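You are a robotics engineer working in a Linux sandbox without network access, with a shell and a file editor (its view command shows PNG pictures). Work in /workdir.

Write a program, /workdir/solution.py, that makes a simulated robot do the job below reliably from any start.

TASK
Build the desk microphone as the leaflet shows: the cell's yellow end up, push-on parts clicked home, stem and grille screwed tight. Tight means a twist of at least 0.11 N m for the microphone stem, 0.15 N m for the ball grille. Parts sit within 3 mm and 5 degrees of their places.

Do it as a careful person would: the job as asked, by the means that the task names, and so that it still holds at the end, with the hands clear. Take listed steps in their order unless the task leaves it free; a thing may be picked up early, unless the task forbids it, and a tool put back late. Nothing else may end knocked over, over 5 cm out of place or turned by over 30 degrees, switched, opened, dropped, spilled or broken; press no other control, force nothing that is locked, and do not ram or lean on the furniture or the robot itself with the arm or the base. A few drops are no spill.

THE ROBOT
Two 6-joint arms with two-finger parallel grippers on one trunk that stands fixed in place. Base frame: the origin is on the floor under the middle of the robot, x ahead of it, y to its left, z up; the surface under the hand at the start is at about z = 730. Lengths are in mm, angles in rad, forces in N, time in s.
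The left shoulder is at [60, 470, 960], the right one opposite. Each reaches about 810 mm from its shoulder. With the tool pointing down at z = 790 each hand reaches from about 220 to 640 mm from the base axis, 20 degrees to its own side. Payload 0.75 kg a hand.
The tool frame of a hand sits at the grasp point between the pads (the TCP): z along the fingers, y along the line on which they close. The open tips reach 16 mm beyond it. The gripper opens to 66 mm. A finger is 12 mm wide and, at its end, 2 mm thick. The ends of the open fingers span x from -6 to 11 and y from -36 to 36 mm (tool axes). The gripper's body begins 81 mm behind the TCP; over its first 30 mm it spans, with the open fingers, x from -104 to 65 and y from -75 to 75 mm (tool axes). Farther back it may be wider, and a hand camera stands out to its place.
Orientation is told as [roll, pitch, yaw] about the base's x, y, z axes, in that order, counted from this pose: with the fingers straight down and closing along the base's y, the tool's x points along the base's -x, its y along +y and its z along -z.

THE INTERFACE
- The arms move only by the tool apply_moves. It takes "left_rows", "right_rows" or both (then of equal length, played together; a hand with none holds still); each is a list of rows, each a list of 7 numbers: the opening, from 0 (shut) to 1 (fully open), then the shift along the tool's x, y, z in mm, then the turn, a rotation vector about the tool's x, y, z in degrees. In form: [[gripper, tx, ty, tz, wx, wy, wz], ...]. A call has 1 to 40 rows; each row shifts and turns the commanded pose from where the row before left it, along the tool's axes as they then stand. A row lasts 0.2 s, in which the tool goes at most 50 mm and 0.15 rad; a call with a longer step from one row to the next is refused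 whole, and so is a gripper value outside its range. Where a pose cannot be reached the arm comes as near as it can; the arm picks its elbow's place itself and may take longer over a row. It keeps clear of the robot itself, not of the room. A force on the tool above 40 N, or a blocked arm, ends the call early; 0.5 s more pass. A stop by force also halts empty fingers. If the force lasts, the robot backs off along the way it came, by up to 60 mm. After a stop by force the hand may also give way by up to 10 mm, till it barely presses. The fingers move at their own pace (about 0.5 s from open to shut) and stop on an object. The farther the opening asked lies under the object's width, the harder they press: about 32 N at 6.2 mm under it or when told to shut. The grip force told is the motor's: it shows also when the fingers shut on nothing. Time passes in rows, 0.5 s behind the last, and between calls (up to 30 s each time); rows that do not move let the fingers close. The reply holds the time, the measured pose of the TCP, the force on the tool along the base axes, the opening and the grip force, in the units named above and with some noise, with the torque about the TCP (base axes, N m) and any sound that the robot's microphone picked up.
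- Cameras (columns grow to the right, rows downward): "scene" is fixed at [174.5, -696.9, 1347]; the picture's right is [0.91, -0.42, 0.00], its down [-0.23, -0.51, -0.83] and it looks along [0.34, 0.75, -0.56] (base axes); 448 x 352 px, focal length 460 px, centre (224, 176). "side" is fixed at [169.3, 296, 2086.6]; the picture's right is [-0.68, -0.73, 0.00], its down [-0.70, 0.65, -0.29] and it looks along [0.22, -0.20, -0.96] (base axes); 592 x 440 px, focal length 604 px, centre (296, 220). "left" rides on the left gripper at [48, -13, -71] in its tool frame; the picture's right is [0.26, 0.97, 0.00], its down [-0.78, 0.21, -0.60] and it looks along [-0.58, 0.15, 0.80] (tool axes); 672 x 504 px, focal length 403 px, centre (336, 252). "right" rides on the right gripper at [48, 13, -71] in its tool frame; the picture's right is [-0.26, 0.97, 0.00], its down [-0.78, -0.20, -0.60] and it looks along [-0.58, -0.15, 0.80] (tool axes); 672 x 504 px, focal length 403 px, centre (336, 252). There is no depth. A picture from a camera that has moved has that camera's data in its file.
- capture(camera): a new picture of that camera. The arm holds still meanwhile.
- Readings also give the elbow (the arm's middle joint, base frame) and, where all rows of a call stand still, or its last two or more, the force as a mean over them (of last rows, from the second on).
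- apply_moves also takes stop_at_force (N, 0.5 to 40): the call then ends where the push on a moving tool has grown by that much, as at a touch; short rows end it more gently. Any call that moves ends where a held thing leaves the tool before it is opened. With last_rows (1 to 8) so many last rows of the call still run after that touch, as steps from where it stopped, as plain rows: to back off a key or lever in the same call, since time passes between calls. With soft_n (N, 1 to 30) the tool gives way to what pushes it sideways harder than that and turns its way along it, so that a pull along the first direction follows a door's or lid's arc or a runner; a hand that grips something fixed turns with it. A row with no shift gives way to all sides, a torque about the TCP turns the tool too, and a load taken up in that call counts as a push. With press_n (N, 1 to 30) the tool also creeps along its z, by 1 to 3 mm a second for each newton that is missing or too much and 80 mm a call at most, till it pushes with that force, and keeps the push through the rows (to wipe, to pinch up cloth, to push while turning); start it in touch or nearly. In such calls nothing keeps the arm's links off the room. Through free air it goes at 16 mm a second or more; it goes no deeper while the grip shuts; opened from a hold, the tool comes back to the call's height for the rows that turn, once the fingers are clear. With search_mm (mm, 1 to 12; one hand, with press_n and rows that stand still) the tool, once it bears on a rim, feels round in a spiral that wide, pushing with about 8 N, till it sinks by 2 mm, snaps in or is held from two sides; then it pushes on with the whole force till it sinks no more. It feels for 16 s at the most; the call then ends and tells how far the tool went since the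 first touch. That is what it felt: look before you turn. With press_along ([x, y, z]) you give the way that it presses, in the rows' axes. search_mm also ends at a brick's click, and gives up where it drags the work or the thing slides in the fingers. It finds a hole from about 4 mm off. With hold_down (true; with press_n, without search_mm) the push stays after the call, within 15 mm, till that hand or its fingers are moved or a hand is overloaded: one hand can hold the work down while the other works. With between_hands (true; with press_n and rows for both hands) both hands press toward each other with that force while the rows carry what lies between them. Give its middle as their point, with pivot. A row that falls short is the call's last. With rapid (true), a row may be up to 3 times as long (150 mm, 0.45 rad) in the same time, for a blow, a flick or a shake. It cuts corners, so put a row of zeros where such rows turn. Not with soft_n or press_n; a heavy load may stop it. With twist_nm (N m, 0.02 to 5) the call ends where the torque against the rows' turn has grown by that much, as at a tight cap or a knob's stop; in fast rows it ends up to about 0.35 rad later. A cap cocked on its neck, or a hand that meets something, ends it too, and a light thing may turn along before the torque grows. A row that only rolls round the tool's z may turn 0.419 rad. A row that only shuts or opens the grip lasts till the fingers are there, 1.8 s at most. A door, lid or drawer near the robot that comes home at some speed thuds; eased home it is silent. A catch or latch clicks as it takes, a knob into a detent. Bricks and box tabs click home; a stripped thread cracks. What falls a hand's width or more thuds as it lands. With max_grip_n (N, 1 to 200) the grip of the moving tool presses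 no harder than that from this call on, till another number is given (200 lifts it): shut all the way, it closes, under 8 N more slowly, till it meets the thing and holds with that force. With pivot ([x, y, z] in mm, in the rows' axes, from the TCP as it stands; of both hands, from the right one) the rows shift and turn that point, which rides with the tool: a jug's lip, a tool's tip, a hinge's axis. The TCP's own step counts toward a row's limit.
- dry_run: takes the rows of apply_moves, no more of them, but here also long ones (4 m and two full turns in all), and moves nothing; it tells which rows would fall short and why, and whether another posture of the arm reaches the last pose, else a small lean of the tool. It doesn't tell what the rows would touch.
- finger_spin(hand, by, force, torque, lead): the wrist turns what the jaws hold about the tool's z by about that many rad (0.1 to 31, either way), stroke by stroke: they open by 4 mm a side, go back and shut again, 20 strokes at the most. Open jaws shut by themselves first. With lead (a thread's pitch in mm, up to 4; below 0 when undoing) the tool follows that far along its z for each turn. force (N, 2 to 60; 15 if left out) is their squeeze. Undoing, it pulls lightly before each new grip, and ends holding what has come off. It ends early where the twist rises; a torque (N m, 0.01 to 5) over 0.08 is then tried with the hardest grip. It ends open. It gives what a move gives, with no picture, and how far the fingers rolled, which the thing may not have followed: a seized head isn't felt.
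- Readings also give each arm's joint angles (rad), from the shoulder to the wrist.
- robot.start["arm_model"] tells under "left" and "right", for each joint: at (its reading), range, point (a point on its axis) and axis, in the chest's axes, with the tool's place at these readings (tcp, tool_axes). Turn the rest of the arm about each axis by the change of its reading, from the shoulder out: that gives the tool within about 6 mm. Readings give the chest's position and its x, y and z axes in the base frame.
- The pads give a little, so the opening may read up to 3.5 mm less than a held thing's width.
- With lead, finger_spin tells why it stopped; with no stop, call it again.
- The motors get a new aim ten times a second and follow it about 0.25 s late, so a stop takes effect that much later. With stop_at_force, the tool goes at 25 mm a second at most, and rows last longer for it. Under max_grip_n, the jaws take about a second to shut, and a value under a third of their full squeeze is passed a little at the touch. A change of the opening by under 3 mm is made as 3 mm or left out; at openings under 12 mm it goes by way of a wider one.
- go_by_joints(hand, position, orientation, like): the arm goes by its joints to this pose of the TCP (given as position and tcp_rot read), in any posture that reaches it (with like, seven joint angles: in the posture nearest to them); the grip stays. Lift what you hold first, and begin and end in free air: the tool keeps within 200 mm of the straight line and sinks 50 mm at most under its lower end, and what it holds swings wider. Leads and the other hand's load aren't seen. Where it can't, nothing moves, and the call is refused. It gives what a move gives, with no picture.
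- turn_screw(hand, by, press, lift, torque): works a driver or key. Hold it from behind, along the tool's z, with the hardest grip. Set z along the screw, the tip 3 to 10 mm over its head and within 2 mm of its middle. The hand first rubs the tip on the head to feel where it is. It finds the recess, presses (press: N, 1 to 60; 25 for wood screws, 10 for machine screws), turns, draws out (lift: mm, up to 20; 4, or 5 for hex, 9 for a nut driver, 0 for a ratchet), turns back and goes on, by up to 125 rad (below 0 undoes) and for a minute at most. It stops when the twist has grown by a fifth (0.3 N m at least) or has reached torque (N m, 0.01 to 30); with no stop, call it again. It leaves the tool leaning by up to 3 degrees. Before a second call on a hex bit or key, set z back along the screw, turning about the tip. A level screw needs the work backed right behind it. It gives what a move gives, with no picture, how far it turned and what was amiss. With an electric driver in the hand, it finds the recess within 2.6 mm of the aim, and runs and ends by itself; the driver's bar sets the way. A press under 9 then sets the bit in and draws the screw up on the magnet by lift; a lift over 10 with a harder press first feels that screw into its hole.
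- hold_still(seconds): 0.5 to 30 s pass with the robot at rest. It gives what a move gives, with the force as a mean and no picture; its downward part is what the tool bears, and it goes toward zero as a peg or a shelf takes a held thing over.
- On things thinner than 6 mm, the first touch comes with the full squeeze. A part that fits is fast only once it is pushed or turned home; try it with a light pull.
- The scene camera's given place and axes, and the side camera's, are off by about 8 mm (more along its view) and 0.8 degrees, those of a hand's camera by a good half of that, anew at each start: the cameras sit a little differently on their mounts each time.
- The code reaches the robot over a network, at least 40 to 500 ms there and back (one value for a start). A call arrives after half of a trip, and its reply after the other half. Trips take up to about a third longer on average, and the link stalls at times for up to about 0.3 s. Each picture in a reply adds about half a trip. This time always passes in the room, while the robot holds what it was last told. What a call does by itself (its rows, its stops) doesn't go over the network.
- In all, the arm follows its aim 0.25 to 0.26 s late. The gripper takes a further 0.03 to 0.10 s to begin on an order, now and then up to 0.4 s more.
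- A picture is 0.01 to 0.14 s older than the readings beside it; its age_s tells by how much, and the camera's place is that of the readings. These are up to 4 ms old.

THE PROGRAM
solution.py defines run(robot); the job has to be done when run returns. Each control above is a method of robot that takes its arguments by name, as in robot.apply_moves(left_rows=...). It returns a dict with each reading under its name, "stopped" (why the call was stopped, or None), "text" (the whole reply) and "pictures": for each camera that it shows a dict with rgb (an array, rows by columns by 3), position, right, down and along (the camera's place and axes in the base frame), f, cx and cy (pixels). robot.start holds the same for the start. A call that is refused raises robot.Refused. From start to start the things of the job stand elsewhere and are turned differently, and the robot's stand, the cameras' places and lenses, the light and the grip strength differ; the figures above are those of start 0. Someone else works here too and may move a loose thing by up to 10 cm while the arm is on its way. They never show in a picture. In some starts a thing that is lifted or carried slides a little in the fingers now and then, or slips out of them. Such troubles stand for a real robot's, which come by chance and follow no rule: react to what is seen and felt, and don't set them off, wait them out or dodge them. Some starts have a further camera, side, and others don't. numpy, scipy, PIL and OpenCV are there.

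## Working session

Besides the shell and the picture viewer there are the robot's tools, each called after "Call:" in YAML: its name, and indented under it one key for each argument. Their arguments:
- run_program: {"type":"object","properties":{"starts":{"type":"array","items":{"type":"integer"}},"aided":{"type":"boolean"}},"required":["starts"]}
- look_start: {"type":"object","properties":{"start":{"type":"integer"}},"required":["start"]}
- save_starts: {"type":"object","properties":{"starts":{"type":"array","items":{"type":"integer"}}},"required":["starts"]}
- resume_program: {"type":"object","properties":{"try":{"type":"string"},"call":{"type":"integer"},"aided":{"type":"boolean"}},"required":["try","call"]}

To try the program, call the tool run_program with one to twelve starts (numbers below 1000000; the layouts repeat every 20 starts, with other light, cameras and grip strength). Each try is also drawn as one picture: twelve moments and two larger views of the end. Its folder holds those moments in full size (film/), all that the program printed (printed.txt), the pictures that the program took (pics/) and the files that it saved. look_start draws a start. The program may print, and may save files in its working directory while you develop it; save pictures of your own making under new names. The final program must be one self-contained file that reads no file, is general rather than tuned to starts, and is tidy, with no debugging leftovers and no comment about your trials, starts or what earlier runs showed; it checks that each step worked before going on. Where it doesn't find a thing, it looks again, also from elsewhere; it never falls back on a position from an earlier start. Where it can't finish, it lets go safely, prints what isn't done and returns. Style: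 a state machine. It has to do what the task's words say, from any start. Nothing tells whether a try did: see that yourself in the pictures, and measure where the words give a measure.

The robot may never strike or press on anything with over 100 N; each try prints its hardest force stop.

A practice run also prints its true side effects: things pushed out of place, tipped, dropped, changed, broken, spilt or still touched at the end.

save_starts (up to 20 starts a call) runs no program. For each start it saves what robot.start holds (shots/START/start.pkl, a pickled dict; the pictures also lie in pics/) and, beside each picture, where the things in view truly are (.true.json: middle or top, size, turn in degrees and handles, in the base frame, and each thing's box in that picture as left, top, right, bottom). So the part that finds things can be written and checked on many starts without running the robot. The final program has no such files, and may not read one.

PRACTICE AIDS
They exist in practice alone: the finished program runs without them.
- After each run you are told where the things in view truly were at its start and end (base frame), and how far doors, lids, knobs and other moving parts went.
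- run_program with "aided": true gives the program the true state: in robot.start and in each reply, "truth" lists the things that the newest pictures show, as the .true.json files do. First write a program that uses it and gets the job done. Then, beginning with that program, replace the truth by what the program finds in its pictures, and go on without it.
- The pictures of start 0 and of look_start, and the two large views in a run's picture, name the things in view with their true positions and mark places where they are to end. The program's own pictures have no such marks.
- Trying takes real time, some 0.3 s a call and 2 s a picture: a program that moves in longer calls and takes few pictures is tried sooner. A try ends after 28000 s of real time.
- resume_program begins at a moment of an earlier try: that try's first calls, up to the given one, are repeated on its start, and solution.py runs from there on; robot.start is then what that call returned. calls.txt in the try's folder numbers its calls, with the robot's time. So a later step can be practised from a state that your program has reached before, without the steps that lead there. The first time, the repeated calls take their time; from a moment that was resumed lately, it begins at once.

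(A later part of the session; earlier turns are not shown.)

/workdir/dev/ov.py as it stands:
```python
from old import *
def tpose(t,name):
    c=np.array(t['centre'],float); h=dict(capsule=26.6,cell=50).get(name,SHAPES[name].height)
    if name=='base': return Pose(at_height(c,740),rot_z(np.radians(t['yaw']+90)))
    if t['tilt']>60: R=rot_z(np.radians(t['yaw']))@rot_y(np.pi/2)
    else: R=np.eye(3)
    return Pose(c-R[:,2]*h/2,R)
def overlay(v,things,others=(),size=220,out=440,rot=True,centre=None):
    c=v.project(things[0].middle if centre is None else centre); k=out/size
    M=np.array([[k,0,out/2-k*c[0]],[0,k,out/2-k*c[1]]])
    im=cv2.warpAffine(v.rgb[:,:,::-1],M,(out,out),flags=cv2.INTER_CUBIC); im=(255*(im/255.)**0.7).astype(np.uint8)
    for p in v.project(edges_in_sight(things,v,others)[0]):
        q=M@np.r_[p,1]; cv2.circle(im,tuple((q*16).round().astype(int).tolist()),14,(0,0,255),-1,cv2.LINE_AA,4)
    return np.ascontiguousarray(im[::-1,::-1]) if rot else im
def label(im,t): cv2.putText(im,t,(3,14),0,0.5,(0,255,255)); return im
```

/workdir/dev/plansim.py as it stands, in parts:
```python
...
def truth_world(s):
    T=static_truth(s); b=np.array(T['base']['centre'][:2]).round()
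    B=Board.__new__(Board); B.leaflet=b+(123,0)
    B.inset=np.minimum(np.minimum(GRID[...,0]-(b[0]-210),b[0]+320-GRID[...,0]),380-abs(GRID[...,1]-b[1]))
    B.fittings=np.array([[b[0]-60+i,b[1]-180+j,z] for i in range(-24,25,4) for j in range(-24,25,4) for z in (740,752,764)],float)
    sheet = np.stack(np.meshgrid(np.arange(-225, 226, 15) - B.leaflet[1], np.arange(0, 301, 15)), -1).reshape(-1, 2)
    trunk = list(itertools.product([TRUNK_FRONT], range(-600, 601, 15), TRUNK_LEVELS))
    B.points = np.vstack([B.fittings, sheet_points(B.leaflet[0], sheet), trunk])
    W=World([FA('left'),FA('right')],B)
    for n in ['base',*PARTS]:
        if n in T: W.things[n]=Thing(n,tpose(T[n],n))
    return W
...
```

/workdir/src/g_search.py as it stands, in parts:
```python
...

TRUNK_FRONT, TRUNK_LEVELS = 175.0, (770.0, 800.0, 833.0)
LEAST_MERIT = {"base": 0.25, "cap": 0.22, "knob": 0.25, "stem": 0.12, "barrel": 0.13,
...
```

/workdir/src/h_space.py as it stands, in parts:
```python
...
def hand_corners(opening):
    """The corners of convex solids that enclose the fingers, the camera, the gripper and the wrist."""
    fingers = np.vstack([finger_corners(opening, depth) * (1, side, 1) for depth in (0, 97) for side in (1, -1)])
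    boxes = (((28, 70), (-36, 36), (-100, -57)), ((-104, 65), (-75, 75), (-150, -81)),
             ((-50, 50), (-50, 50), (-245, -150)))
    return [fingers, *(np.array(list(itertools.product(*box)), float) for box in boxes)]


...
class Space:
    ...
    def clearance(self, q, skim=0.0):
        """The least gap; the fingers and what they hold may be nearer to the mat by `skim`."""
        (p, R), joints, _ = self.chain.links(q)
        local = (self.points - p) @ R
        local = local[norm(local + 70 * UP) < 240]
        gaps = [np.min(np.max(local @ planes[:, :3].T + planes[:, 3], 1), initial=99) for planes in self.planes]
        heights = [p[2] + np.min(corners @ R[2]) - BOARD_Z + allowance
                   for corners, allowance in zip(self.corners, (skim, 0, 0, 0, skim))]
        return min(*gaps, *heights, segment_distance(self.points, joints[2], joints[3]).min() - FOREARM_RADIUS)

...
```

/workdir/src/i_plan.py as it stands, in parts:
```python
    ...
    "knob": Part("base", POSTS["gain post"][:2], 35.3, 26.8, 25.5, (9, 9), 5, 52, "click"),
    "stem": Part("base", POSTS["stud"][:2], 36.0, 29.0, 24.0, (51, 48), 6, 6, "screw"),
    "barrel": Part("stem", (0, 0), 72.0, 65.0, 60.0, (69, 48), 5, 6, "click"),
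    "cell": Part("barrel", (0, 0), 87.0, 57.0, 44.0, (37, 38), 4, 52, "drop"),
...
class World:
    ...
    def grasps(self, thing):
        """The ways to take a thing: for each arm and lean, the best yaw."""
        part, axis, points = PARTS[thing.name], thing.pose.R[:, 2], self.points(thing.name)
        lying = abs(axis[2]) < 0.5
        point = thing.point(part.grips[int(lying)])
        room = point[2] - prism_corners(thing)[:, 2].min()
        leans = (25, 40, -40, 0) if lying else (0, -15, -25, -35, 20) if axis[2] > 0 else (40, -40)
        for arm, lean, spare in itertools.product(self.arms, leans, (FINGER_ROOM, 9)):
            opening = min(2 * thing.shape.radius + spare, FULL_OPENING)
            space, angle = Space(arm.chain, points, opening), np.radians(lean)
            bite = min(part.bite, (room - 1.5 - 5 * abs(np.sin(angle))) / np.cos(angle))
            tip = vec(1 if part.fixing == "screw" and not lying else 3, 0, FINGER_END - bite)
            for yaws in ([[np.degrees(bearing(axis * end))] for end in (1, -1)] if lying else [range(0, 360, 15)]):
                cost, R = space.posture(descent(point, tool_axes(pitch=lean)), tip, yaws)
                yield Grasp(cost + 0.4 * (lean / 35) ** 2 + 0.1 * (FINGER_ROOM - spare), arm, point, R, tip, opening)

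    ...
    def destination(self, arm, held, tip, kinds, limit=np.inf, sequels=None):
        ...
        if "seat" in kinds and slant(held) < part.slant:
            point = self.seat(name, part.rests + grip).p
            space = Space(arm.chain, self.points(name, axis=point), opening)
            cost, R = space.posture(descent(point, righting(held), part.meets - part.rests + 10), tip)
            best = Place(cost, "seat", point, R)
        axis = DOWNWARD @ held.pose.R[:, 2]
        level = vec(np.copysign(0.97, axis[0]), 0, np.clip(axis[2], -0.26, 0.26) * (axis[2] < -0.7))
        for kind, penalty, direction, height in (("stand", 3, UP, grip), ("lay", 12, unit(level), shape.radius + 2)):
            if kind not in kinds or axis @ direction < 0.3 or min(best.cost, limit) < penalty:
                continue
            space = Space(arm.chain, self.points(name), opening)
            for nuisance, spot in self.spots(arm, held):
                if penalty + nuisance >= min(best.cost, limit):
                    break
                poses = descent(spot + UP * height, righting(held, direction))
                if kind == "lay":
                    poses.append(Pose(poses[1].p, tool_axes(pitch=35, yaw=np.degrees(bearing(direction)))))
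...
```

View /workdir/v/a.png

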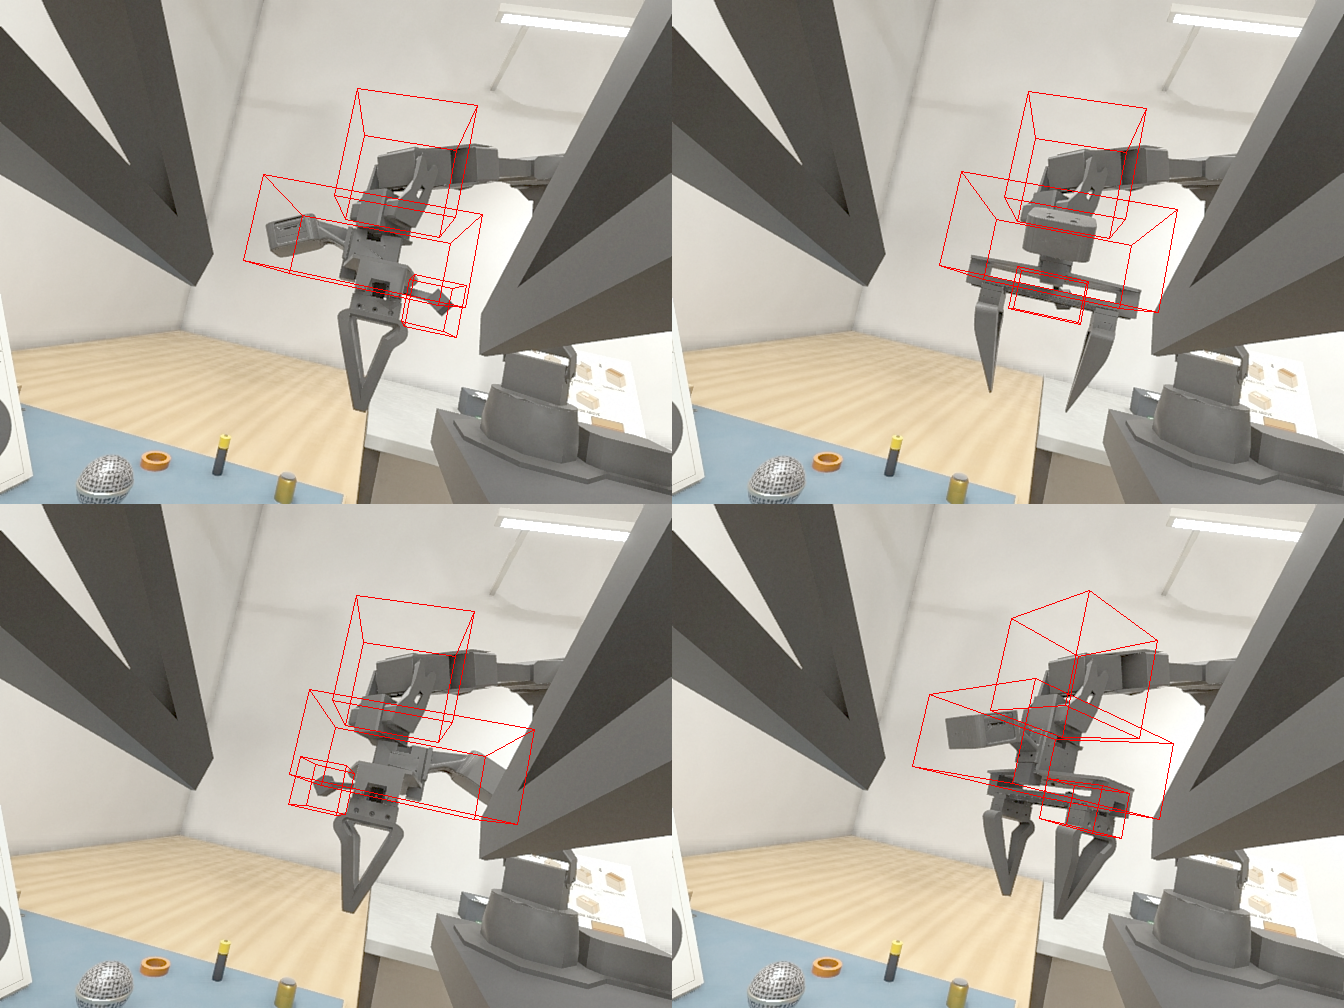

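```bash
cd /workdir; python - <<'EOF'
p='src/h_space.py'; s=open(p).read()
s=s.replace('''    """The corners of convex solids that enclose the fingers, the camera, the gripper and the wrist."""''','''    """The corners of convex solids that enclose the fingers, the camera, the gripper's two parts and the wrist."""''')
s=s.replace('''    boxes = (((28, 70), (-36, 36), (-100, -57)), ((-104, 65), (-75, 75), (-150, -81)),
             ((-50, 50), (-50, 50), (-245, -150)))
''','''    boxes = (((28, 68), (-34, 34), (-95, -57)), ((-36, 32), (-76, 76), (-125, -81)),
             ((-104, -30), (-38, 38), (-145, -92)), ((-45, 45), (-45, 45), (-240, -125)))
''').replace('(skim, 0, 0, 0, skim)','(skim, 0, 0, 0, 0, skim)')
open(p,'w').write(s)
p='src/g_search.py'; s=open(p).read()
s=s.replace('(770.0, 800.0, 833.0)','(780.0, 800.0, 820.0, 842.0)')
open(p,'w').write(s)
p='src/i_plan.py'; s=open(p).read()
s=s.replace('(51, 48)','(51, 52)').replace('(69, 48)','(69, 53)').replace('leans = (25, 40, -40, 0) if','leans = (19, 28, 40, -40, 0) if')
s=s.replace('axis @ direction < 0.3','axis @ direction < 0.3')
open(p,'w').write(s)
p='dev/plansim.py'; s=open(p).read()
s=s.replace("b[1]-180+j,z] for i in range(-24,25,4) for j in range(-24,25,4) for z in (740,752,764)]","b[1]-190+j,z] for i in range(-18,19,4) for j in range(-18,19,4) for z in (740,750,760)]")
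open(p,'w').write(s)
EOF
cd dev; (python plansim.py "range(10)" > /tmp/a.txt 2>&1 & python plansim.py "range(10,20)" > /tmp/b.txt 2>&1; wait); cat /tmp/a.txt /tmp/b.txt | sed -E 's/ t[0-3]\.[0-9]//g; s/[a-z]+:[lr][0-9]+>seat c[01]\.[0-9] \| //g' | cut -c1-330
```

```text
 0 stud [495.  50.] -> [358.  72.] [497, 619]
cap:l0>stand[460. 204.] c4.1 t5.8 | barrel:l28>stand[328. 240.] c3.7 | DRAG stem:l28>stand[448. 216.] c3.6 | 
 1 stud [ 445. -100.] -> [342.  64.] [494, 604]
DRAG stem:l19>stand[436. 204.] c5.4 | barrel:l28>stand[388. 228.] c3.5 | 
 2 stud [445. -50.] -> [310.  40.] [497, 568]
cell:r0>stand[ 292. -132.] c3.4 | DRAG stem:l28>stand[268. 204.] c4.3 | barrel:l28>stand[352. 204.] c3.5 | 
 3 stud [495. -50.] -> [358.  40.] [523, 591]
cap:r0>stand[304. -72.] c4.2 t5.2 | knob:l20>stand[304. 192.] c4.2 | DRAG stem:l28>stand[316. 204.] c3.6 | barrel:l0>lay[400. 204.] c12.0 | barrel:l28>stand[316. 204.] c3.7 | 
 4 stud [ 445. -100.] -> [310.  40.] [497, 568]
DRAG stem:l19>stand[424. 168.] c4.9 | barrel:l28>stand[352. 204.] c3.6 | 
 5 stud [445.   0.] -> [310.  40.] [497, 568]
barrel:l19>stand[268. 204.] c4.2 | DRAG stem:l40>stand[388. 192.] c6.9 | 
 6 stud [495. 100.] -> [358.  72.] [497, 619]
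DRAG stem:l28>stand[328. 240.] c3.6 | barrel:l0>lay[388. 240.] c12.4 | barrel:l28>stand[328. 240.] c3.5 | 
 7 stud [395. 100.] -> [286. 104.] [430, 617]
DRAG stem:l19>lay[412. 216.] c12.3 | stem:l28>stand[412. 216.] c3.9 | barrel:l19>lay[388. 240.] c12.3 | barrel:l28>stand[340. 264.] c3.7 | 
 8 stud [445. 100.] -> [310.  80.] [463, 604]
cap:l20>stand[268. 240.] c4.4 t7.9 | DRAG stem:l19>lay[412. 216.] c12.2 | stem:l28>stand[364. 240.] c3.7 | barrel:l40>stand[304. 252.] c4.6 | 
 9 stud [495. -50.] -> [358.  72.] [497, 619]
capsule:l20>stand[304. 180.] c3.9 | DRAG stem:l19>stand[448. 216.] c4.4 | barrel:l28>stand[388. 240.] c3.6 | 
 10 stud [445. 100.] -> [310.  80.] [463, 604]
DRAG stem:l19>stand[364. 240.] c4.7 | barrel:l40>stand[364. 240.] c5.5 | capsule:l35>seat c2.1 | 
 11 stud [445.   0.] -> [310.  40.] [497, 568]
knob:l0>stand[460. 204.] c4.2 t5.0 | DRAG stem:l19>stand[268. 204.] c5.1 | barrel:l28>stand[268. 204.] c3.6 | 
 12 stud [545.   0.] -> [406.  80.] [521, 650]
cap:l0>stand[460. 240.] c3.9 t5.8 | knob:l20>stand[352. 240.] c4.1 | DRAG stem:l0>lay[400. 252.] c12.0 | stem:l28>stand[352. 240.] c4.0 | barrel:l0>lay[460. 240.] c12.4 | barrel:l28>stand[352. 240.] c3.7 | 
 13 stud [445. -50.] -> [310.  40.] [497, 568]
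cap:l0>stand[352. 204.] c4.0 t7.5 | DRAG stem:l28>stand[268. 204.] c3.7 | barrel:l19>lay[352. 204.] c13.0 | barrel:l28>stand[352. 204.] c3.6 | 
 14 stud [445. -50.] -> [310.  40.] [497, 568]
DRAG stem:l19>stand[268. 204.] c4.4 | barrel:l28>stand[352. 204.] c3.6 | 
 15 stud [445. 100.] -> [310.  40.] [497, 568]
grille:l0>stand[268. 204.] c3.6 | DRAG stem:l19>stand[388. 192.] c5.7 | barrel:l28>stand[388. 192.] c4.0 | 
 16 stud [445.   0.] -> [310.  40.] [497, 568]
DRAG stem:l28>stand[268. 204.] c3.7 | barrel:l40>stand[268. 204.] c3.8 | 
 17 stud [ 445. -100.] -> [310.  48.] [490, 575]
cap:r0>stand[ 268. -132.] c4.5 | cell:l0>stand[280. 216.] c3.2 | capsule:l15>stand[340. 240.] c4.2 | DRAG stem:l28>stand[472. 240.] c4.3 | barrel:l19>stand[424. 168.] c4.2 | 
 18 stud [395. 100.] -> [286.  40.] [486, 558]
DRAG stem:l0>lay[400. 168.] c14.4 | stem:l28>stand[328. 204.] c3.7 | barrel:l19>lay[400. 168.] c12.4 | barrel:l28>stand[268. 204.] c3.6 | 
 19 stud [445. -50.] -> [310.  40.] [497, 568]
cell:l0>stand[316. 204.] c3.1 | DRAG knob:l40>seat c3.2 | stem:l28>stand[412. 144.] c4.7 | barrel:l28>stand[424. 168.] c3.6 | 
```

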